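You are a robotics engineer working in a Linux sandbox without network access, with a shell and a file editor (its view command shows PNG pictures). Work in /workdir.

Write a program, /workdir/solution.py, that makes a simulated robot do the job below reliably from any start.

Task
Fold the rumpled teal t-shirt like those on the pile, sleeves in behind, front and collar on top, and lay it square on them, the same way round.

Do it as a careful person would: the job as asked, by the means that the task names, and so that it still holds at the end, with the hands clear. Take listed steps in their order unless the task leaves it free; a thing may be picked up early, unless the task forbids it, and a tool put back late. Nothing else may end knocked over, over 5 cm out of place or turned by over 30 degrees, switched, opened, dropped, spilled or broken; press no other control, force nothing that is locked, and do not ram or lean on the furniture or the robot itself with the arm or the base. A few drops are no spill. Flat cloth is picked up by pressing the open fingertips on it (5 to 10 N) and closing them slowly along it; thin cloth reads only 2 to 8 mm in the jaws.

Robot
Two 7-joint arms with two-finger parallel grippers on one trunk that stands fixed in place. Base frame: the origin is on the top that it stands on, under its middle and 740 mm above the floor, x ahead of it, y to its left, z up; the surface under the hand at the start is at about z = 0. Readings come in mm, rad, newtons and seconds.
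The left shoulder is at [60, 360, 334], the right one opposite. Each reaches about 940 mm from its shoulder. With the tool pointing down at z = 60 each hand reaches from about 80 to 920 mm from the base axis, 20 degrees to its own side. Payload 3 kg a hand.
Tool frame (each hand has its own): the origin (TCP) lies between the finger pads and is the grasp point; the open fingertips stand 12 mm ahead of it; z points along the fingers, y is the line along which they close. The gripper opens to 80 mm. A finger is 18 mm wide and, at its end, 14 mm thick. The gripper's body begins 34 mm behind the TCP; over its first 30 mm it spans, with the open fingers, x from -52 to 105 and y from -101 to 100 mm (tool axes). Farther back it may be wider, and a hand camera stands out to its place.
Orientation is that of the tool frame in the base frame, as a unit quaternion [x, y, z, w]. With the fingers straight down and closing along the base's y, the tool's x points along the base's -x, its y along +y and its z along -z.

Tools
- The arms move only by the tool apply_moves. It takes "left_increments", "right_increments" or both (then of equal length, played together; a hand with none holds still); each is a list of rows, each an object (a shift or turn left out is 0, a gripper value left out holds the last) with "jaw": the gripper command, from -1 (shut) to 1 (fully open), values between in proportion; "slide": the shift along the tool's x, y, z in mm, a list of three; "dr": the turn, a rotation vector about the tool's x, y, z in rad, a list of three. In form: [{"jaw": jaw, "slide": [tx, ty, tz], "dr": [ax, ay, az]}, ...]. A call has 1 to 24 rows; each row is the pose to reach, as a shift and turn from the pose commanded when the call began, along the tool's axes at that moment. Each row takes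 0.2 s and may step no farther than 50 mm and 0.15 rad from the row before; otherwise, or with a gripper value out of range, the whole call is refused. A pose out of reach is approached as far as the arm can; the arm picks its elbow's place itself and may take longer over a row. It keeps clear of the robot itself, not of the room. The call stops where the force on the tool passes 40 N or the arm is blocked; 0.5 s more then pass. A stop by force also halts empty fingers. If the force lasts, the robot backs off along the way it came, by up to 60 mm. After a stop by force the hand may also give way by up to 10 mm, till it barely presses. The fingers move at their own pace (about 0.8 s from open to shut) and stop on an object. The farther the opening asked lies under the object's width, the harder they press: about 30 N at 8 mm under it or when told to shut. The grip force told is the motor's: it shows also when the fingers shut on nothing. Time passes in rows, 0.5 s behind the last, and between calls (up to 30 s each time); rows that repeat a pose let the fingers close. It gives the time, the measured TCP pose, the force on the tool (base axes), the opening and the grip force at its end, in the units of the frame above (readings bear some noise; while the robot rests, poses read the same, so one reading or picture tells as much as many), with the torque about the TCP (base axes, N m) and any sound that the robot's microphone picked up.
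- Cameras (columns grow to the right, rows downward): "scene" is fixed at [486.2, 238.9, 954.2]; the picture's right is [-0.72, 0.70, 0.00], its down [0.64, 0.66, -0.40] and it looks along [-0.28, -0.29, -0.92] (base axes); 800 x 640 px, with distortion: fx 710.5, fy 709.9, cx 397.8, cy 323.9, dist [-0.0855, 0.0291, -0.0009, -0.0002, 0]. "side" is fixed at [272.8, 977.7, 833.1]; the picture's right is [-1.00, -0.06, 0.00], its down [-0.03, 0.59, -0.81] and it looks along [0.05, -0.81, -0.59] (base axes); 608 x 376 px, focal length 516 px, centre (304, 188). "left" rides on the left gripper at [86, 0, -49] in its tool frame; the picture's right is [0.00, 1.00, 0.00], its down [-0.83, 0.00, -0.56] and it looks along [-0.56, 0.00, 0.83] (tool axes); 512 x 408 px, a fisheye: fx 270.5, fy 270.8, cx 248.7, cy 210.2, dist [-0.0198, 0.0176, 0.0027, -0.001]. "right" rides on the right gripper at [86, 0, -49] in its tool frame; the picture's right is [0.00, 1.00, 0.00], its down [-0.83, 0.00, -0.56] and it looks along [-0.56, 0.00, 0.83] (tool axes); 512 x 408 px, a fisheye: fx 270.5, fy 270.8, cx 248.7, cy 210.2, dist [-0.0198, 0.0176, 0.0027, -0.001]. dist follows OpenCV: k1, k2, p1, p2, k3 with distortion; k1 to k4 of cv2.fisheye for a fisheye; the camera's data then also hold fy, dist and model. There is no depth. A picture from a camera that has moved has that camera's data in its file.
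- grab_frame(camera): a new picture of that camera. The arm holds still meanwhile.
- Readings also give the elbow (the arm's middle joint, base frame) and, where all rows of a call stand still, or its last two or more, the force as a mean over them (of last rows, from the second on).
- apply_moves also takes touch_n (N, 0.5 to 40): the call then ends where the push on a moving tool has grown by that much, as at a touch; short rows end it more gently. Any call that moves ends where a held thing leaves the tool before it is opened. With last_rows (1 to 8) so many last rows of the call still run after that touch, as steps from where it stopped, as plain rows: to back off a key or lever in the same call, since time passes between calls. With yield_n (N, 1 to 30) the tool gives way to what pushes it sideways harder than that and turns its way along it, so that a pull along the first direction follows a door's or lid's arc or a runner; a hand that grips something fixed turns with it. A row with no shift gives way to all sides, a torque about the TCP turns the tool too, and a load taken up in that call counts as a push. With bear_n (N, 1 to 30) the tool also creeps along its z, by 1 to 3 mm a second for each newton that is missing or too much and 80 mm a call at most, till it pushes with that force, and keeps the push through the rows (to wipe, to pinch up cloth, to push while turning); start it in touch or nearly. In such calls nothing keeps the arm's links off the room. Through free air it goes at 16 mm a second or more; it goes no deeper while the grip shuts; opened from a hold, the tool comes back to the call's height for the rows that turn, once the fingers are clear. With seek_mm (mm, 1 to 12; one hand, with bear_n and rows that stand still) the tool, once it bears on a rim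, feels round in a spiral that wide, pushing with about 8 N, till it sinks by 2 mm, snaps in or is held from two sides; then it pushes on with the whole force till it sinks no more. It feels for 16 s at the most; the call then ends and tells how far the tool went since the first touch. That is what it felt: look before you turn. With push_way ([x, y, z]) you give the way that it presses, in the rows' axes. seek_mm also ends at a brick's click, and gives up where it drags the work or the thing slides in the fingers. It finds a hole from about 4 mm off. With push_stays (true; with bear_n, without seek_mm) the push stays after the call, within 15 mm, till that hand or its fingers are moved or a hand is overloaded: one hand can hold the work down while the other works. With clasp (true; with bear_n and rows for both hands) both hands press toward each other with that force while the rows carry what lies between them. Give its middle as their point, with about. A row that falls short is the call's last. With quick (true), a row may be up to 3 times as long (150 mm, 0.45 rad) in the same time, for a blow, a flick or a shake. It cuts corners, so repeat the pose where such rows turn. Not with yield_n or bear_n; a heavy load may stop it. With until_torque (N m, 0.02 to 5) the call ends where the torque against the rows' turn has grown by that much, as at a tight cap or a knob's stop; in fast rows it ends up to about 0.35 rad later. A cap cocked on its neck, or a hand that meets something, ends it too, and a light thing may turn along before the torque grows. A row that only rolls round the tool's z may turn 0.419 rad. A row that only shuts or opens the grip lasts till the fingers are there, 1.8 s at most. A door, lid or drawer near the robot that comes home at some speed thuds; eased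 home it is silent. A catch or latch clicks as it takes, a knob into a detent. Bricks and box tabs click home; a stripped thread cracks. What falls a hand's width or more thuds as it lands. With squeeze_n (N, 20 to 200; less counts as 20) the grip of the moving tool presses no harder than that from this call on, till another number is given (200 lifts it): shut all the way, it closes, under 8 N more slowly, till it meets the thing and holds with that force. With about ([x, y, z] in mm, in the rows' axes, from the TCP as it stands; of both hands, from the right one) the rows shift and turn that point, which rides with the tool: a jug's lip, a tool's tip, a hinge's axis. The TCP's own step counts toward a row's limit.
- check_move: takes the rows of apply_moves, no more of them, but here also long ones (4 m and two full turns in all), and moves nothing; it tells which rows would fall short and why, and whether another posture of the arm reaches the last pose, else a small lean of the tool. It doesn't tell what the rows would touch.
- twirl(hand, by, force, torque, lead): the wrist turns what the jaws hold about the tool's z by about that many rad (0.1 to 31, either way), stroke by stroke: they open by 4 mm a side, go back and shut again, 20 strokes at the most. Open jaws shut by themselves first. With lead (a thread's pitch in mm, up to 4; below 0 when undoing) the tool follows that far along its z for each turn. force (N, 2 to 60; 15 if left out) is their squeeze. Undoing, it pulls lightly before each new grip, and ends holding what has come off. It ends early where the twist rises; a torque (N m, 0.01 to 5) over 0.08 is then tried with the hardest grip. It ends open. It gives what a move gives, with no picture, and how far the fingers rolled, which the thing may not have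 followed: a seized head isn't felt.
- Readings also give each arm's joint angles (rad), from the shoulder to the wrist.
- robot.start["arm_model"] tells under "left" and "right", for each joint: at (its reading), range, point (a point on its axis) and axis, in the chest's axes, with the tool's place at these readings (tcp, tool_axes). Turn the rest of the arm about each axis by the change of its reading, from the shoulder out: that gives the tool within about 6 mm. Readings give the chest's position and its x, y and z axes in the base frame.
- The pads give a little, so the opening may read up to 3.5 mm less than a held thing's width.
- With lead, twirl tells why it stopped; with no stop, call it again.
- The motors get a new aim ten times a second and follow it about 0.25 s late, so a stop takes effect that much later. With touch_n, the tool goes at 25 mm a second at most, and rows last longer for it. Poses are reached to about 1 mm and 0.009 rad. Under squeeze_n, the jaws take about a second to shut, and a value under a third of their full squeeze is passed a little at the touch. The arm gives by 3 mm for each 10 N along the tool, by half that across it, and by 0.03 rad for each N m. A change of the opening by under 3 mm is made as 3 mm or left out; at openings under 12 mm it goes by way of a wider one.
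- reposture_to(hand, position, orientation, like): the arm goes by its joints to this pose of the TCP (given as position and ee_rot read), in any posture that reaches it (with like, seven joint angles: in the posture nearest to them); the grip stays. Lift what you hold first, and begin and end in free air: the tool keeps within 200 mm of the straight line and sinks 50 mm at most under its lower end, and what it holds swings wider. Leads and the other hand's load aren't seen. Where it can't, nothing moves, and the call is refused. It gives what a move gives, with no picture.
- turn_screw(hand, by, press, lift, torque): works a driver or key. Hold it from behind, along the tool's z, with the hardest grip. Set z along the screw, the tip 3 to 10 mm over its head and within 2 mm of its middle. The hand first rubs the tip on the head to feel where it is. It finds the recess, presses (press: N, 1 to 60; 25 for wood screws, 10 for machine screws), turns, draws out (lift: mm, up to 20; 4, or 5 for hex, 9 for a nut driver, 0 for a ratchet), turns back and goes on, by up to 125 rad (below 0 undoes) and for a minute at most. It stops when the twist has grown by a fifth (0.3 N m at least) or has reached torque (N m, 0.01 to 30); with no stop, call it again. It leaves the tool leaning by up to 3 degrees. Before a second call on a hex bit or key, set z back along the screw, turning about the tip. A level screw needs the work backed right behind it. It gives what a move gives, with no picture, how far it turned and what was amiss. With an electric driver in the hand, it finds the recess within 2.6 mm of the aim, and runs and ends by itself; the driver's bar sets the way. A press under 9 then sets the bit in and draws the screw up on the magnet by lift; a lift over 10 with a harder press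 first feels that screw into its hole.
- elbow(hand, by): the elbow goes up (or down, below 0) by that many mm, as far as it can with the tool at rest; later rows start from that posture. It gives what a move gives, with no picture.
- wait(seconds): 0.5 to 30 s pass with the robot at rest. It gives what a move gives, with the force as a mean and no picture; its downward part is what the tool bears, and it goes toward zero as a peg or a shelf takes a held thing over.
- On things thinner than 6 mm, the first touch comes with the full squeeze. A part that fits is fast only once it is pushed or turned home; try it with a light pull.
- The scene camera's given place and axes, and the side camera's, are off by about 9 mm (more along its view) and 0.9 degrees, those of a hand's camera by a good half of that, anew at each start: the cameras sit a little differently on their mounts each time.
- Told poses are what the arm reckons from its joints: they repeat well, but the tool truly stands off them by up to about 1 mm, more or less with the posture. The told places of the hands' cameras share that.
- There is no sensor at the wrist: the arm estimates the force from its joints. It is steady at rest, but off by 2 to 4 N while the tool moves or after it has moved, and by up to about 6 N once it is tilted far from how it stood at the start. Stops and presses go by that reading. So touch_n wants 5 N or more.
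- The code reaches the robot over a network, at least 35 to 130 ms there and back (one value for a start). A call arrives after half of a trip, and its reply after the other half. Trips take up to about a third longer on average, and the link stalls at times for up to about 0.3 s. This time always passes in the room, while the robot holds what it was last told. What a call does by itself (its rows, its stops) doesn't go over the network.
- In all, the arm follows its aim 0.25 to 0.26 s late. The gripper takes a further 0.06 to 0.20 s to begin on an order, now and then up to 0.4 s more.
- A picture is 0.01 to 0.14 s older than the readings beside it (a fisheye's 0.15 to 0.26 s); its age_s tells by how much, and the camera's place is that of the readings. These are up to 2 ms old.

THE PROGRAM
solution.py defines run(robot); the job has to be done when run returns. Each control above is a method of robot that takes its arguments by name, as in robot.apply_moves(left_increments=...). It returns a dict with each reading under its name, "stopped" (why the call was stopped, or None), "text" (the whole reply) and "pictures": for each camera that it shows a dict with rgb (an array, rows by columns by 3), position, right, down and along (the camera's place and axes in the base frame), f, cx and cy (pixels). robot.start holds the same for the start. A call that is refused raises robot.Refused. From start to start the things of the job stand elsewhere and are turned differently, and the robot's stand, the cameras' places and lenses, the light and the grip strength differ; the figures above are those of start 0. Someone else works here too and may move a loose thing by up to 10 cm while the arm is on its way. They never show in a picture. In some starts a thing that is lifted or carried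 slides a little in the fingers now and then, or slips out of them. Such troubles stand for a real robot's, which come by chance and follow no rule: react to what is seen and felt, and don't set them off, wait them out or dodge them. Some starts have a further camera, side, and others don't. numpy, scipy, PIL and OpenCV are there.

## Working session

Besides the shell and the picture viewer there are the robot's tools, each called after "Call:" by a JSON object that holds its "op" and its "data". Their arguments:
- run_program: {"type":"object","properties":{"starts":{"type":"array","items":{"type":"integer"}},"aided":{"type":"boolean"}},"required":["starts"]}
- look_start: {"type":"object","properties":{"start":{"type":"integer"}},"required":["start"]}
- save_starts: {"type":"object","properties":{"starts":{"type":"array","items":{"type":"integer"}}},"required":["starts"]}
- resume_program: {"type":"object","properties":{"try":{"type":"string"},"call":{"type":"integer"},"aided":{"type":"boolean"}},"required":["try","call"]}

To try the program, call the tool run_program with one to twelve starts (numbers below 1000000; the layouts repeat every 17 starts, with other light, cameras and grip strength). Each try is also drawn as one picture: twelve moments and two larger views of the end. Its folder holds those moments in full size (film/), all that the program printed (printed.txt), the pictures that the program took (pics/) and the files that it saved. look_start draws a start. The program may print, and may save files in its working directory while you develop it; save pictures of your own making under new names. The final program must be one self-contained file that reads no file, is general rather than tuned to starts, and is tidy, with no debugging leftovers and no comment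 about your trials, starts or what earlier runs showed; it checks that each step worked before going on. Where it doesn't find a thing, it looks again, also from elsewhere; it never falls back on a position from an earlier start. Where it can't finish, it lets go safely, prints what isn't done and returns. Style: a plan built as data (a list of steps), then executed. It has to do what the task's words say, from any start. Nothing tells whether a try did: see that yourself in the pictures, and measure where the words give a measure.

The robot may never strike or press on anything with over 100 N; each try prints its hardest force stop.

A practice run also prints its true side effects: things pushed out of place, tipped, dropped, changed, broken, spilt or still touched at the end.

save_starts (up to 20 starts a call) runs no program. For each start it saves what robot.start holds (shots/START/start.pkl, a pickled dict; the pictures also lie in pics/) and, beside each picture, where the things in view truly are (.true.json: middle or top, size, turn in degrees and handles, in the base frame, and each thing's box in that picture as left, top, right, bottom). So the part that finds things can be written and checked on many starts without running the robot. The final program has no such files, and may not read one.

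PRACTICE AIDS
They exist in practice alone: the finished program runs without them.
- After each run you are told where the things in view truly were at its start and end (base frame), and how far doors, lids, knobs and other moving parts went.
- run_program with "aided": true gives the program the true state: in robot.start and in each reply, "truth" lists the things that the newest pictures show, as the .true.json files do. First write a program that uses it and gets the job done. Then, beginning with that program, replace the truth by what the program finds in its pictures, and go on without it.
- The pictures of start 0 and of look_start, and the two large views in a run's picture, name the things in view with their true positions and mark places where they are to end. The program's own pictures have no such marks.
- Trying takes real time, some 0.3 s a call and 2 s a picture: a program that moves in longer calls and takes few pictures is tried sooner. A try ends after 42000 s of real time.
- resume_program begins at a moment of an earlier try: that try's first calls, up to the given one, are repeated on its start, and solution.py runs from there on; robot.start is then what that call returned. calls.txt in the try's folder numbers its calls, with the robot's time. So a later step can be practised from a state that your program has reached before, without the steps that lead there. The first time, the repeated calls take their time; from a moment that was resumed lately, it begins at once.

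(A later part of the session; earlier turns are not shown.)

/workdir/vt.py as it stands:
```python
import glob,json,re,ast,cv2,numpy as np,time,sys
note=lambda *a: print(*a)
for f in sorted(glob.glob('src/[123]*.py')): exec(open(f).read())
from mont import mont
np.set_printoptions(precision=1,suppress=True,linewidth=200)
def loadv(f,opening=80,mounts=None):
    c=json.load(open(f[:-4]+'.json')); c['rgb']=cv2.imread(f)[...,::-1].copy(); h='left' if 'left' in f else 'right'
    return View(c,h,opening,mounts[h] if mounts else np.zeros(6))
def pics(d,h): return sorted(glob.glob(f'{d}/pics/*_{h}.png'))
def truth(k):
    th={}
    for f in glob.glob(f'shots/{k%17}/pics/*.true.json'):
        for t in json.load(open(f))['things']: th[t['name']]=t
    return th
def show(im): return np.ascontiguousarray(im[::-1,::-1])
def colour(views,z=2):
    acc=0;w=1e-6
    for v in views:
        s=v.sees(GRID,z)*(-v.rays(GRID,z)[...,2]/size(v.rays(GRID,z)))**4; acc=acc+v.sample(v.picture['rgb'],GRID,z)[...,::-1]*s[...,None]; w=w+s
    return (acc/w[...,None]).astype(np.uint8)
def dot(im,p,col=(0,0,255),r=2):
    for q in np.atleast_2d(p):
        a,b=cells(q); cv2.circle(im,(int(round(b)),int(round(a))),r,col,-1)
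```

Call:
{"op": "run_program", "data": {"starts": [1104,1118,1006,1008,1031,1007,1060,1035,1063,1073,1010,1013], "aided": true}}

```text
start 1104: the program ran to its end; ended at 122 s after 95 calls; force stops 0; side effects: none; picture: runs/027_start1104/film.png
truly, at the start (base frame, mm): teal t-shirt middle [370.0, -323.0, 11.0], its own corners (two of the hem, then the upper outer ends) [[412.0, -175.0, 2.0], [582.0, -380.0, 2.0], [313.0, -479.0, 3.0], [294.0, -140.0, 1.0]], the middle of its top edge [255.0, -358.0, 3.0], 55% lying open; folded teal t-shirt middle [416.0, 243.0, 31.0], turned 116.0 degrees; folded blue t-shirt middle [409.0, 238.0, 10.0], turned 113.0 degrees
truly, at the end (base frame, mm): teal t-shirt middle [421.0, 245.0, 55.0], its own corners (two of the hem, then the upper outer ends) [[343.0, 176.0, 52.0], [324.0, 224.0, 55.0], [430.0, 188.0, 60.0], [419.0, 258.0, 47.0]], the middle of its top edge [344.0, 180.0, 57.0], 26% lying open; folded teal t-shirt middle [416.0, 243.0, 31.0], turned 116.0 degrees; folded blue t-shirt middle [409.0, 238.0, 10.0], turned 113.0 degrees; wax bar middle [360.0, 470.0, 9.0], turned 82.0 degrees; candle tin middle [480.0, 480.0, 10.0], turned 100.0 degrees; green mailer left inner wall middle [455.0, 606.0, 2.0], turned to -0.0 degrees (shut 90.0, open 0.0); green mailer left wall top middle [455.0, 640.0, 2.0], turned to -0.0 degrees (shut 90.0, open 0.0)
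truly, parts that move: green mailer left inner wall turns from 90 (shut) to 0 (open) degrees: -0 at the start, -0 to -0 on the way, -0 at the end; green mailer left wall top turns from 90 (shut) to 0 (open) degrees: -0 at the start, -0 to -0 on the way, -0 at the end; green mailer left outer wall turns from 90 (shut) to 0 (open) degrees: -0 at the start, -0 to -0 on the way, -0 at the end
The shirt lies folded on the pile.

start 1118: the program ran to its end; ended at 122 s after 95 calls; force stops 0; side effects: none; picture: runs/027_start1118/film.png
truly, at the start (base frame, mm): teal t-shirt middle [341.0, -336.0, 11.0], its own corners (two of the hem, then the upper outer ends) [[409.0, -198.0, 2.0], [539.0, -431.0, 2.0], [256.0, -478.0, 3.0], [300.0, -142.0, 1.0]], the middle of its top edge [221.0, -349.0, 3.0], 55% lying open; folded teal t-shirt middle [297.0, 157.0, 31.0], turned 116.0 degrees
truly, at the end (base frame, mm): teal t-shirt middle [301.0, 162.0, 55.0], its own corners (two of the hem, then the upper outer ends) [[233.0, 70.0, 57.0], [209.0, 144.0, 55.0], [302.0, 111.0, 56.0], [298.0, 168.0, 47.0]], the middle of its top edge [206.0, 128.0, 49.0], 27% lying open; folded teal t-shirt middle [297.0, 157.0, 31.0], turned 116.0 degrees; wax bar middle [360.0, 370.0, 9.0], turned 82.0 degrees; folded blue t-shirt middle [290.0, 152.0, 10.0], turned 113.0 degrees; candle tin middle [480.0, 380.0, 10.0], turned 100.0 degrees; green mailer left inner wall middle [455.0, 506.0, 2.0], turned to -0.0 degrees (shut 90.0, open 0.0); green mailer left wall top middle [455.0, 540.0, 2.0], turned to -0.0 degrees (shut 90.0, open 0.0); green mailer left back ear middle [379.0, 590.0, 2.0], turned to 0.0 degrees (shut 90.0, open 0.0); green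 mailer left lid wing middle [301.0, 595.0, 2.0], turned to 0.0 degrees (shut 90.0, open 0.0); green mailer left outer wall middle [455.0, 575.0, 2.0], turned to -0.0 degrees (shut 90.0, open 0.0)
truly, parts that move: green mailer left inner wall turns from 90 (shut) to 0 (open) degrees: -0 at the start, -0 to -0 on the way, -0 at the end; green mailer left wall top turns from 90 (shut) to 0 (open) degrees: -0 at the start, -0 to -0 on the way, -0 at the end; green mailer left outer wall turns from 90 (shut) to 0 (open) degrees: -0 at the start, -0 to -0 on the way, -0 at the end; green mailer left back ear turns from 90 (shut) to 0 (open) degrees: 0 at the start, 0 to 0 on the way, 0 at the end; green mailer left front ear turns from 90 (shut) to 0 (open) degrees: -0 at the start, -0 to -0 on the way, -0 at the end; green mailer left lid wing turns from 90 (shut) to 0 (open) degrees: 0 at the start, 0 to 0 on the way, 0 at the end
The shirt lies folded on the pile.

start 1006: the program ran to its end; ended at 123 s after 95 calls; force stops 0; side effects: none; picture: runs/027_start1006/film.png
truly, at the start (base frame, mm): teal t-shirt middle [341.0, -99.0, 11.0], its own corners (two of the hem, then the upper outer ends) [[453.0, 7.0, 2.0], [494.0, -257.0, 2.0], [212.0, -203.0, 3.0], [370.0, 97.0, 1.0]], the middle of its top edge [224.0, -70.0, 3.0], 55% lying open; folded teal t-shirt middle [322.0, 339.0, 31.0], turned 95.0 degrees; folded blue t-shirt middle [310.0, 331.0, 10.0], turned 93.0 degrees; candle tin middle [480.0, 580.0, 10.0], turned 100.0 degrees; wax bar middle [360.0, 570.0, 9.0], turned 82.0 degrees
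truly, at the end (base frame, mm): teal t-shirt middle [329.0, 336.0, 55.0], its own corners (two of the hem, then the upper outer ends) [[237.0, 280.0, 57.0], [226.0, 348.0, 63.0], [306.0, 293.0, 53.0], [340.0, 348.0, 53.0]], the middle of its top edge [232.0, 330.0, 62.0], 26% lying open; folded teal t-shirt middle [322.0, 339.0, 31.0], turned 95.0 degrees; wax bar middle [360.0, 570.0, 9.0], turned 82.0 degrees; folded blue t-shirt middle [310.0, 331.0, 10.0], turned 93.0 degrees; candle tin middle [480.0, 580.0, 10.0], turned 100.0 degrees; green mailer left inner wall middle [455.0, 706.0, 2.0], turned to -0.0 degrees (shut 90.0, open 0.0); green mailer left wall top middle [455.0, 740.0, 2.0], turned to -0.0 degrees (shut 90.0, open 0.0)
truly, parts that move: green mailer left inner wall turns from 90 (shut) to 0 (open) degrees: -0 at the start, -0 to -0 on the way, -0 at the end; green mailer left lid wing turns from 90 (shut) to 0 (open) degrees: 0 at the start, 0 to 0 on the way, 0 at the end; green mailer left wall top turns from 90 (shut) to 0 (open) degrees: -0 at the start, -0 to -0 on the way, -0 at the end
The shirt lies folded on the pile.

start 1008: the program ran to its end; ended at 180 s after 172 calls; force stops 0; side effects: none; picture: runs/027_start1008/film.png
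truly, at the start (base frame, mm): teal t-shirt middle [357.0, -290.0, 11.0], its own corners (two of the hem, then the upper outer ends) [[366.0, -136.0, 2.0], [577.0, -299.0, 2.0], [336.0, -454.0, 3.0], [244.0, -128.0, 1.0]], the middle of its top edge [253.0, -349.0, 3.0], 55% lying open; folded teal t-shirt middle [402.0, 224.0, 31.0], turned 113.0 degrees; folded blue t-shirt middle [395.0, 217.0, 10.0], turned 111.0 degrees
truly, at the end (base frame, mm): teal t-shirt middle [405.0, 229.0, 54.0], its own corners (two of the hem, then the upper outer ends) [[331.0, 144.0, 55.0], [302.0, 212.0, 50.0], [412.0, 177.0, 55.0], [402.0, 245.0, 46.0]], the middle of its top edge [314.0, 191.0, 47.0], 26% lying open; folded teal t-shirt middle [402.0, 224.0, 31.0], turned 113.0 degrees; folded blue t-shirt middle [395.0, 217.0, 10.0], turned 111.0 degrees; wax bar middle [360.0, 470.0, 9.0], turned 82.0 degrees; candle tin middle [480.0, 480.0, 10.0], turned 100.0 degrees; green mailer left inner wall middle [455.0, 606.0, 2.0], turned to -0.0 degrees (shut 90.0, open 0.0); green mailer left wall top middle [455.0, 640.0, 2.0], turned to -0.0 degrees (shut 90.0, open 0.0)
truly, parts that move: green mailer left inner wall turns from 90 (shut) to 0 (open) degrees: -0 at the start, -0 to -0 on the way, -0 at the end; green mailer left wall top turns from 90 (shut) to 0 (open) degrees: -0 at the start, -0 to -0 on the way, -0 at the end; green mailer left outer wall turns from 90 (shut) to 0 (open) degrees: -0 at the start, -0 to -0 on the way, -0 at the end; green mailer left lid wing turns from 90 (shut) to 0 (open) degrees: 0 at the start, 0 to 0 on the way, 0 at the end; green mailer left front ear turns from 90 (shut) to 0 (open) degrees: -0 at the start, -0 to -0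 on the way, -0 at the end; green mailer left back ear turns from 90 (shut) to 0 (open) degrees: 0 at the start, 0 to 0 on the way, 0 at the end
Setback in "spread the shirt out, front up": the shirt has been moved.
Setback in "turn it over with one side folded in": the shirt has been moved.
Setback in "fold the other side in": the shirt has been moved.
Setback in "fold the collar half over the hem half": the shirt has been moved.
Setback in "lay it square on the pile": the shirt has been moved.
The shirt lies folded on the pile.

start 1031: the program ran to its end; ended at 118 s after 95 calls; force stops 0; side effects: none; picture: runs/027_start1031/film.png
truly, at the start (base frame, mm): teal t-shirt middle [294.0, -145.0, 11.0], its own corners (two of the hem, then the upper outer ends) [[375.0, -15.0, 2.0], [482.0, -259.0, 2.0], [196.0, -280.0, 3.0], [271.0, 51.0, 1.0]], the middle of its top edge [173.0, -147.0, 3.0], 55% lying open; folded teal t-shirt middle [402.0, 186.0, 31.0], turned 84.0 degrees; folded blue t-shirt middle [392.0, 188.0, 10.0], turned 82.0 degrees
truly, at the end (base frame, mm): teal t-shirt middle [410.0, 181.0, 55.0], its own corners (two of the hem, then the upper outer ends) [[296.0, 152.0, 53.0], [314.0, 241.0, 63.0], [402.0, 139.0, 56.0], [420.0, 199.0, 46.0]], the middle of its top edge [320.0, 203.0, 57.0], 26% lying open; folded teal t-shirt middle [402.0, 186.0, 31.0], turned 84.0 degrees; folded blue t-shirt middle [392.0, 188.0, 10.0], turned 82.0 degrees; candle tin middle [430.0, 530.0, 10.0], turned 100.0 degrees; wax bar middle [310.0, 520.0, 9.0], turned 82.0 degrees
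truly, parts that move: green mailer left inner wall turns from 90 (shut) to 0 (open) degrees: -0 at the start, -0 to -0 on the way, -0 at the end
The shirt lies folded on the pile.

start 1007: the program ran to its end; ended at 142 s after 126 calls; force stops 0; side effects: none; picture: runs/027_start1007/film.png
truly, at the start (base frame, mm): teal t-shirt middle [336.0, -301.0, 11.0], its own corners (two of the hem, then the upper outer ends) [[423.0, -176.0, 2.0], [517.0, -425.0, 2.0], [231.0, -430.0, 3.0], [324.0, -104.0, 1.0]], the middle of its top edge [215.0, -297.0, 3.0], 55% lying open; folded teal t-shirt middle [449.0, 172.0, 31.0], turned 90.0 degrees; folded blue t-shirt middle [439.0, 169.0, 10.0], turned 88.0 degrees
truly, at the end (base frame, mm): teal t-shirt middle [454.0, 169.0, 55.0], its own corners (two of the hem, then the upper outer ends) [[350.0, 124.0, 51.0], [355.0, 193.0, 55.0], [429.0, 121.0, 56.0], [449.0, 179.0, 47.0]], the middle of its top edge [359.0, 167.0, 48.0], 27% lying open; folded teal t-shirt middle [449.0, 172.0, 31.0], turned 90.0 degrees; folded blue t-shirt middle [439.0, 169.0, 10.0], turned 88.0 degrees; candle tin middle [480.0, 480.0, 10.0], turned 100.0 degrees; wax bar middle [360.0, 470.0, 9.0], turned 82.0 degrees; green mailer left inner wall middle [455.0, 606.0, 2.0], turned to -0.0 degrees (shut 90.0, open 0.0)
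truly, parts that move: green mailer left inner wall turns from 90 (shut) to 0 (open) degrees: -0 at the start, -0 to -0 on the way, -0 at the end; green mailer left wall top turns from 90 (shut) to 0 (open) degrees: -0 at the start, -0 to -0 on the way, -0 at the end; green mailer left outer wall turns from 90 (shut) to 0 (open) degrees: -0 at the start, -0 to -0 on the way, -0 at the end
Setback in "spread the shirt out, front up": the shirt has been moved.
Setback in "fold the other side in": the shirt has been moved.
The shirt lies folded on the pile.

start 1060: the program ran to its end; ended at 139 s after 125 calls; force stops 0; side effects: none; picture: runs/027_start1060/film.png
truly, at the start (base frame, mm): teal t-shirt middle [316.0, -267.0, 11.0], its own corners (two of the hem, then the upper outer ends) [[363.0, -121.0, 2.0], [526.0, -332.0, 2.0], [254.0, -421.0, 3.0], [247.0, -82.0, 1.0]], the middle of its top edge [200.0, -298.0, 3.0], 55% lying open; folded teal t-shirt middle [337.0, 130.0, 31.0], turned 106.0 degrees; folded blue t-shirt middle [327.0, 118.0, 10.0], turned 103.0 degrees
truly, at the end (base frame, mm): teal t-shirt middle [334.0, 129.0, 54.0], its own corners (two of the hem, then the upper outer ends) [[248.0, 71.0, 50.0], [228.0, 134.0, 48.0], [323.0, 67.0, 58.0], [319.0, 143.0, 52.0]], the middle of its top edge [235.0, 111.0, 47.0], 26% lying open; folded teal t-shirt middle [337.0, 130.0, 31.0], turned 106.0 degrees; folded blue t-shirt middle [327.0, 118.0, 10.0], turned 103.0 degrees; wax bar middle [310.0, 420.0, 9.0], turned 82.0 degrees; candle tin middle [430.0, 430.0, 10.0], turned 100.0 degrees; green mailer left inner wall middle [405.0, 556.0, 2.0], turned to -0.0 degrees (shut 90.0, open 0.0)
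truly, parts that move: green mailer left inner wall turns from 90 (shut) to 0 (open) degrees: -0 at the start, -0 to -0 on the way, -0 at the end; green mailer left wall top turns from 90 (shut) to 0 (open) degrees: -0 at the start, -0 to -0 on the way, -0 at the end; green mailer left outer wall turns from 90 (shut) to 0 (open) degrees: -0 at the start, -0 to -0 on the way, -0 at the end; green mailer left front ear turns from 90 (shut) to 0 (open) degrees: -0 at the start, -0 to -0 on the way, -0 at the end; green mailer left back ear turns from 90 (shut) to 0 (open) degrees: 0 at the start, 0 to 0 on the way, 0 at the end
Setback in "turn it over with one side folded in": the shirt has been moved.
Setback in "fold the collar half over the hem half": the shirt has been moved.
The shirt lies folded on the pile.

start 1035: the program ran to its end; ended at 116 s after 98 calls; force stops 0; side effects: none; picture: runs/027_start1035/film.png
truly, at the start (base frame, mm): teal t-shirt middle [386.0, -312.0, 11.0], its own corners (two of the hem, then the upper outer ends) [[442.0, -169.0, 2.0], [592.0, -390.0, 2.0], [314.0, -462.0, 3.0], [328.0, -123.0, 1.0]], the middle of its top edge [268.0, -336.0, 3.0], 55% lying open; folded teal t-shirt middle [388.0, 137.0, 31.0], turned 81.0 degrees
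truly, at the end (base frame, mm): teal t-shirt middle [395.0, 127.0, 55.0], its own corners (two of the hem, then the upper outer ends) [[285.0, 100.0, 59.0], [298.0, 174.0, 54.0], [381.0, 67.0, 58.0], [401.0, 120.0, 46.0]], the middle of its top edge [299.0, 151.0, 56.0], 25% lying open; folded teal t-shirt middle [388.0, 137.0, 31.0], turned 81.0 degrees; folded blue t-shirt middle [378.0, 140.0, 10.0], turned 79.0 degrees; wax bar middle [360.0, 470.0, 9.0], turned 82.0 degrees; candle tin middle [480.0, 480.0, 10.0], turned 100.0 degrees
truly, parts that move: green mailer left inner wall turns from 90 (shut) to 0 (open) degrees: -0 at the start, -0 to -0 on the way, -0 at the end; green mailer left wall top turns from 90 (shut) to 0 (open) degrees: -0 at the start, -0 to -0 on the way, -0 at the end; green mailer left outer wall turns from 90 (shut) to 0 (open) degrees: -0 at the start, -0 to -0 on the way, -0 at the end
The shirt lies folded on the pile.

start 1063: the program ran to its end; ended at 125 s after 110 calls; force stops 0; side effects: none; picture: runs/027_start1063/film.png
truly, at the start (base frame, mm): teal t-shirt middle [300.0, -157.0, 11.0], its own corners (two of the hem, then the upper outer ends) [[392.0, -34.0, 2.0], [478.0, -286.0, 2.0], [191.0, -283.0, 3.0], [295.0, 40.0, 1.0]], the middle of its top edge [180.0, -149.0, 3.0], 55% lying open; folded teal t-shirt middle [303.0, 164.0, 31.0], turned 58.0 degrees; folded blue t-shirt middle [294.0, 162.0, 10.0], turned 55.0 degrees
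truly, at the end (base frame, mm): teal t-shirt middle [303.0, 159.0, 54.0], its own corners (two of the hem, then the upper outer ends) [[206.0, 184.0, 54.0], [241.0, 236.0, 48.0], [258.0, 127.0, 56.0], [311.0, 178.0, 47.0]], the middle of its top edge [221.0, 214.0, 50.0], 27% lying open; folded teal t-shirt middle [303.0, 164.0, 31.0], turned 58.0 degrees; folded blue t-shirt middle [294.0, 162.0, 10.0], turned 55.0 degrees; candle tin middle [430.0, 530.0, 10.0], turned 100.0 degrees
truly, parts that move: green mailer left inner wall turns from 90 (shut) to 0 (open) degrees: -0 at the start, -0 to -0 on the way, -0 at the end; green mailer left wall top turns from 90 (shut) to 0 (open) degrees: -0 at the start, -0 to -0 on the way, -0 at the end; green mailer left outer wall turns from 90 (shut) to 0 (open) degrees: -0 at the start, -0 to -0 on the way, -0 at the end; green mailer left back ear turns from 90 (shut) to 0 (open) degrees: 0 at the start, 0 to 0 on the way, 0 at the end
Setback in "spread the shirt out, front up": the shirt has been moved.
The shirt lies folded on the pile.

start 1073: the program ran to its end; ended at 128 s after 110 calls; force stops 0; side effects: none; picture: runs/027_start1073/film.png
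truly, at the start (base frame, mm): teal t-shirt middle [315.0, -378.0, 11.0], its own corners (two of the hem, then the upper outer ends) [[398.0, -249.0, 2.0], [502.0, -494.0, 2.0], [216.0, -511.0, 3.0], [295.0, -182.0, 1.0]], the middle of its top edge [195.0, -378.0, 3.0], 55% lying open; folded teal t-shirt middle [338.0, 114.0, 31.0], turned 76.0 degrees; folded blue t-shirt middle [328.0, 115.0, 10.0], turned 73.0 degrees
truly, at the end (base frame, mm): teal t-shirt middle [344.0, 117.0, 54.0], its own corners (two of the hem, then the upper outer ends) [[240.0, 122.0, 57.0], [248.0, 184.0, 52.0], [329.0, 59.0, 60.0], [353.0, 154.0, 50.0]], the middle of its top edge [249.0, 156.0, 51.0], 26% lying open; folded teal t-shirt middle [338.0, 114.0, 31.0], turned 76.0 degrees; folded blue t-shirt middle [328.0, 115.0, 10.0], turned 73.0 degrees; candle tin middle [430.0, 380.0, 10.0], turned 100.0 degrees; wax bar middle [310.0, 370.0, 9.0], turned 82.0 degrees; green mailer left inner wall middle [405.0, 506.0, 2.0], turned to -0.0 degrees (shut 90.0, open 0.0)
truly, parts that move: green mailer left inner wall turns from 90 (shut) to 0 (open) degrees: -0 at the start, -0 to -0 on the way, -0 at the end; green mailer left wall top turns from 90 (shut) to 0 (open) degrees: -0 at the start, -0 to -0 on the way, -0 at the end; green mailer left outer wall turns from 90 (shut) to 0 (open) degrees: -0 at the start, -0 to -0 on the way, -0 at the end; green mailer left front ear turns from 90 (shut) to 0 (open) degrees: -0 at the start, -0 to -0 on the way, -0 at the end; green mailer left back ear turns from 90 (shut) to 0 (open) degrees: 0 at the start, 0 to 0 on the way, 0 at the end; green mailer left lid wing turns from 90 (shut) to 0 (open) degrees: 0 at the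 start, 0 to 0 on the way, 0 at the end
Setback in "lay it square on the pile": the shirt has been moved.
The shirt lies folded on the pile.

start 1010: the program ran to its end; ended at 123 s after 95 calls; force stops 0; side effects: none; picture: runs/027_start1010/film.png
truly, at the start (base frame, mm): teal t-shirt middle [296.0, -102.0, 11.0], its own corners (two of the hem, then the upper outer ends) [[340.0, 45.0, 2.0], [508.0, -163.0, 2.0], [237.0, -258.0, 3.0], [223.0, 81.0, 1.0]], the middle of its top edge [181.0, -136.0, 3.0], 55% lying open; folded teal t-shirt middle [280.0, 350.0, 31.0], turned 95.0 degrees; folded blue t-shirt middle [268.0, 342.0, 10.0], turned 93.0 degrees; candle tin middle [430.0, 580.0, 10.0], turned 100.0 degrees
truly, at the end (base frame, mm): teal t-shirt middle [283.0, 347.0, 55.0], its own corners (two of the hem, then the upper outer ends) [[184.0, 278.0, 56.0], [179.0, 375.0, 53.0], [251.0, 306.0, 52.0], [309.0, 360.0, 46.0]], the middle of its top edge [182.0, 348.0, 53.0], 28% lying open; folded teal t-shirt middle [280.0, 350.0, 31.0], turned 95.0 degrees; candle tin middle [430.0, 580.0, 10.0], turned 100.0 degrees; wax bar middle [310.0, 570.0, 9.0], turned 82.0 degrees; folded blue t-shirt middle [268.0, 342.0, 10.0], turned 93.0 degrees; green mailer left inner wall middle [405.0, 706.0, 2.0], turned to -0.0 degrees (shut 90.0, open 0.0); green mailer left wall top middle [405.0, 740.0, 2.0], turned to -0.0 degrees (shut 90.0, open 0.0); green mailer left outer wall middle [405.0, 775.0, 2.0], turned to -0.0 degrees (shut 90.0, open 0.0)
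truly, parts that move: green mailer left lid wing turns from 90 (shut) to 0 (open) degrees: 0 at the start, 0 to 0 on the way, 0 at the end; green mailer left inner wall turns from 90 (shut) to 0 (open) degrees: -0 at the start, -0 to -0 on the way, -0 at the end; green mailer left wall top turns from 90 (shut) to 0 (open) degrees: -0 at the start, -0 to -0 on the way, -0 at the end; green mailer left outer wall turns from 90 (shut) to 0 (open) degrees: -0 at the start, -0 to -0 on the way, -0 at the end
The shirt lies folded on the pile.

start 1013: the program ran to its end; ended at 118 s after 98 calls; force stops 0; side effects: none; picture: runs/027_start1013/film.png
truly, at the start (base frame, mm): teal t-shirt middle [316.0, -314.0, 11.0], its own corners (two of the hem, then the upper outer ends) [[374.0, -172.0, 2.0], [521.0, -394.0, 2.0], [242.0, -462.0, 3.0], [261.0, -124.0, 1.0]], the middle of its top edge [198.0, -336.0, 3.0], 55% lying open; folded teal t-shirt middle [305.0, 182.0, 31.0], turned 63.0 degrees; folded blue t-shirt middle [296.0, 178.0, 10.0], turned 61.0 degrees
truly, at the end (base frame, mm): teal t-shirt middle [308.0, 175.0, 55.0], its own corners (two of the hem, then the upper outer ends) [[195.0, 193.0, 62.0], [228.0, 253.0, 61.0], [285.0, 133.0, 58.0], [303.0, 169.0, 46.0]], the middle of its top edge [221.0, 218.0, 58.0], 26% lying open; folded teal t-shirt middle [305.0, 182.0, 31.0], turned 63.0 degrees; folded blue t-shirt middle [296.0, 178.0, 10.0], turned 61.0 degrees; wax bar middle [360.0, 470.0, 9.0], turned 82.0 degrees; candle tin middle [480.0, 480.0, 10.0], turned 100.0 degrees
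truly, parts that move: green mailer left inner wall turns from 90 (shut) to 0 (open) degrees: -0 at the start, -0 to -0 on the way, -0 at the end; green mailer left wall top turns from 90 (shut) to 0 (open) degrees: -0 at the start, -0 to -0 on the way, -0 at the end; green mailer left outer wall turns from 90 (shut) to 0 (open) degrees: -0 at the start, -0 to -0 on the way, -0 at the end; green mailer left lid wing turns from 90 (shut) to 0 (open) degrees: 0 at the start, 0 to 0 on the way, 0 at the end; green mailer left back ear turns from 90 (shut) to 0 (open) degrees: 0 at the start, 0 to 0 on the way, 0 at the end
The shirt lies folded on the pile.
```

```bash
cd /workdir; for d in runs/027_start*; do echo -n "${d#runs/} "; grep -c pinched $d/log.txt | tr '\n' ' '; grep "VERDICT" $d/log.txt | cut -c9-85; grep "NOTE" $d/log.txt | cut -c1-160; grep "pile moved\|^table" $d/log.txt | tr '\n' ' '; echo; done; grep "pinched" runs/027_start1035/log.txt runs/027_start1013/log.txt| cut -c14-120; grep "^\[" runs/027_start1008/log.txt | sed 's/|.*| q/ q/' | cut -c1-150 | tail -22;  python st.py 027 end
```

```text
027_start1006 5 centre [7, -4] turn -1.6 box [187. 190.] top 82.0 neck [-90, -1] 62.0 own [[-
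table 608.0 -422.0 pile [323.8 337. ] 6.003 217.669 179.394 pile moved? 0.0 
027_start1007 5 centre [5, -3] turn 0.0 box [187. 188.] top 81.0 neck [-90, -5] 48.0 own [[-9
table 606.0 -518.0 pile [448.9 170.2] 1.075 219.205 178.122 pile moved? 0.0 
027_start1008 5 centre [5, 3] turn 3.2 box [188. 172.] top 91.0 neck [-94, 4] 47.0 own [[-97,
table 608.0 -518.0 pile [402.3 224. ] 24.072 219.644 178.047 pile moved? 0.0 
027_start1010 5 centre [3, -3] turn 0.2 box [188. 190.] top 80.0 neck [-98, 7] 53.0 own [[-10
table 558.0 -420.0 pile [280.3 350.1] 5.437 221.01 179.907 pile moved? 8980.0 
027_start1013 5 centre [6, -5] turn -0.4 box [189. 180.] top 91.0 neck [-91, -6] 58.0 own [[-
table 606.0 -520.0 pile [304.4 181. ] -27.405 220.875 179.221 pile moved? 6864.0 pile moved? 7076.0 
027_start1031 5 centre [8, -4] turn -3.8 box [195. 186.] top 85.0 neck [-83, 8] 57.0 own [[-1
table 558.0 -470.0 pile [403.1 183.8] -5.136 214.453 178.172 pile moved? 0.0 
027_start1035 6 centre [8, -9] turn -6.1 box [188. 177.] top 87.0 neck [-90, 0] 56.0 own [[-9
table 606.0 -518.0 pile [385.9 135.3] -8.055 216.708 178.009 pile moved? 0.0 
027_start1060 5 centre [-3, 0] turn -1.3 box [185. 183.] top 78.0 neck [-103, 10] 47.0 own [[
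table 556.0 -570.0 pile [337.9 128. ] 16.839 220.041 179.408 pile moved? 0.0 
027_start1063 5 centre [3, -4] turn 1.2 box [199. 171.] top 76.0 neck [-96, -1] 50.0 own [[-9
table 556.0 -468.0 pile [301.1 164. ] -32.317 222.62 178.875 pile moved? 0.0 
027_start1073 5 centre [5, 4] turn -2.0 box [192. 179.] top 80.0 neck [-97, 19] 51.0 own [[-9
table 556.0 -618.0 pile [338.3 112.7] -13.566 216.683 176.855 pile moved? 0.0 
027_start1104 5 centre [5, 0] turn 5.3 box [188. 172.] top 84.0 neck [-92, -25] 57.0 own [[-9
table 608.0 -520.0 pile [415.4 241.3] 26.454 219.424 177.633 pile moved? 0.0 
027_start1118 5 centre [6, 3] turn -3.0 box [187. 186.] top 85.0 neck [-95, 14] 49.0 own [[-9
table 606.0 -616.0 pile [298.5 156.3] 26.616 216.96 177.713 pile moved? 0.0 
t1035/log.txt:[17.5 r173 c16] pinched | l [447, -179, 14] Fz7 o2.8 | r [581, -380, 16] Fz7 o3.4 | q [1.0, 0
t1035/log.txt:[38.5 r568 c32] pinched | l [524, -62, 15] Fz8 o4.0 | r [532, -395, 16] Fz7 o3.8 | q [0.4, 0.
t1035/log.txt:[59.3 r1012 c48] pinched | l [580, -95, 15] Fz8 o0.0 | r [572, -417, 15] Fz6 o2.6 | q [0.5, 0
t1035/log.txt:[64.6 r1165 c51] pinched | l [570, -96, 15] Fz8 o3.8 | r [572, -417, 15] Fz6 o2.6 | q [0.5, 0
t1035/log.txt:[80.2 r1560 c64] pinched | l [378, -48, 17] Fz6 o3.6 | r [522, -45, 16] Fz7 o4.4 | q [0.6, 0.
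t1035/log.txt:[99.4 r2238 c82] pinched | l [382, -296, 17] Fz9 o5.2 | r [520, -295, 17] Fz11 o7.0 | q [1.0,
t1013/log.txt:[18.0 r160 c16] pinched | l [380, -180, 13] Fz7 o3.6 | r [512, -386, 16] Fz9 o5.2 | q [1.0, 0
t1013/log.txt:[39.6 r549 c32] pinched | l [518, -28, 15] Fz8 o6.4 | r [535, -363, 15] Fz4 o4.4 | q [0.4, 0.
t1013/log.txt:[59.7 r967 c48] pinched | l [579, -83, 15] Fz7 o4.4 | r [576, -406, 15] Fz7 o4.0 | q [0.6, 0.
t1013/log.txt:[75.9 r1318 c61] pinched | l [359, -51, 18] Fz6 o4.0 | r [510, -39, 19] Fz6 o2.8 | q [0.7, 0.
t1013/log.txt:[96.6 r2023 c79] pinched | l [378, -303, 19] Fz10 o9.6 | r [516, -290, 19] Fz10 o10.0 | q [1.
[12.8 r66 c18] TROUBLE the shirt has been moved  q [0.9, 0.5, 0.1, 2.1, -0.1, 0.5, 0.2] [0.4, 0.4, -0.2, 2.3, 0.3, 0.5, -2.3]
[29.4 r208 c31] pinched  q [0.9, 0.7, 0.1, 2.1, -0.2, 0.4, 0.3] [0.5, 0.6, -0.3, 2.3, 0.5, 0.4, -2.5]
[34.7 r351 c33] hang  q [0.6, -0.8, 0.2, 2.6, -0.0, 1.2, 0.8] [0.8, 0.6, -0.2, 1.0, 0.3, 1.7, -2.5]
[39.5 r462 c35] laid  q [0.7, 1.1, 0.6, 1.5, -0.3, 0.6, 1.3] [0.5, 0.6, -0.4, 2.2, 0.1, 0.7, -3.1]
[44.6 r512 c42] END spread_out  q [0.1, -0.1, 0.6, 2.2, -0.1, 1.1, -0.8] [0.4, -0.5, -0.2, 2.6, -0.3, 1.1, -1.2]
[47.0 r526 c49] TROUBLE the shirt has been moved  q [0.2, 0.6, 0.4, 2.0, -0.5, 0.7, -0.6] [0.4, 0.3, -0.3, 2.5, 0.1, 0.4, -1.5]
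[62.5 r682 c62] pinched  q [0.2, 0.7, 0.4, 2.0, -0.6, 0.6, -0.5] [0.4, 0.5, -0.2, 2.4, 0.2, 0.2, -1.6]
[67.1 r835 c65] up  q [0.1, 0.4, 0.6, 1.5, -0.3, 1.4, -0.7] [0.5, 0.3, -0.5, 1.7, 0.1, 1.2, -1.7]
[76.2 r1002 c73] END turn_over  q [0.3, 0.0, 0.5, 2.1, -0.2, 1.2, -0.7] [0.6, -0.5, -0.5, 2.6, -0.5, 1.1, -1.2]
[78.5 r1016 c80] TROUBLE the shirt has been moved  q [0.3, 0.7, 0.4, 1.7, -0.4, 0.8, -0.5] [0.6, 0.4, -0.5, 2.3, 0.3, 0.4, -2.0]
[94.0 r1139 c93] pinched  q [0.3, 0.9, 0.4, 1.7, -0.5, 0.7, -0.4] [0.6, 0.6, -0.5, 2.3, 0.6, 0.4, -2.1]
[103.5 r1323 c101] END fold_side  q [0.2, 0.0, 0.6, 2.1, -0.1, 1.2, -0.7] [2.3, 0.8, -2.3, 2.6, 0.4, 1.1, -1.9]
[107.0 r1340 c108] TROUBLE the shirt has been moved  q [-1.2, -0.5, 2.3, 2.5, 0.4, 0.3, 0.8] [2.8, -1.0, -2.1, 1.9, -0.8, 1.0, -2.1]
[125.9 r1550 c122] pinched  q [-1.5, -0.6, 2.6, 2.5, 0.4, 0.1, 0.8] [1.2, 0.8, -0.6, 1.9, 0.8, 0.9, -3.1]
[129.6 r1780 c124] rolled  q [-1.4, -0.8, 2.4, 1.9, 0.4, 0.6, 1.0] [1.1, 0.6, -0.8, 2.1, 0.6, 1.0, -3.3]
[131.8 r1916 c128] folded  q [-1.5, -1.0, 2.5, 1.5, 0.5, 0.7, 1.0] [1.0, 0.7, -0.7, 2.2, 0.7, 0.8, -3.5]
[138.2 r2052 c135] END fold_across  q [-0.5, 0.2, 1.4, 2.0, -0.4, 1.2, -0.5] [0.6, -0.6, -0.6, 2.6, -0.5, 1.1, -1.2]
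[142.3 r2072 c142] TROUBLE the shirt has been moved  q [-1.4, -1.1, 2.3, 1.3, 0.6, 1.0, 1.0] [0.9, 0.4, -0.7, 2.3, 0.6, 0.8, -3.5]
[162.3 r2345 c156] pinched  q [1.0, 1.1, 0.2, 1.3, -0.6, 0.9, 1.6] [0.7, 0.6, -0.6, 2.3, 0.7, 0.7, -3.6]
[170.5 r2817 c161] carried  q [0.8, -0.5, -0.8, 2.5, -0.2, 0.8, -1.0] [1.1, 0.8, -0.6, 1.1, 0.7, 1.3, -1.4]
[175.2 r3139 c165] placed  q [1.6, -0.6, -1.7, 2.9, -0.8, 0.6, -0.5] [1.5, 0.6, -0.5, 2.1, 0.9, 0.6, -1.7]
[179.6 r3214 c170] END stack  q [0.9, -1.1, -0.8, 2.7, -0.6, 1.4, -0.5] [1.6, 0.3, -0.8, 1.8, 0.2, 1.1, -1.2]
```

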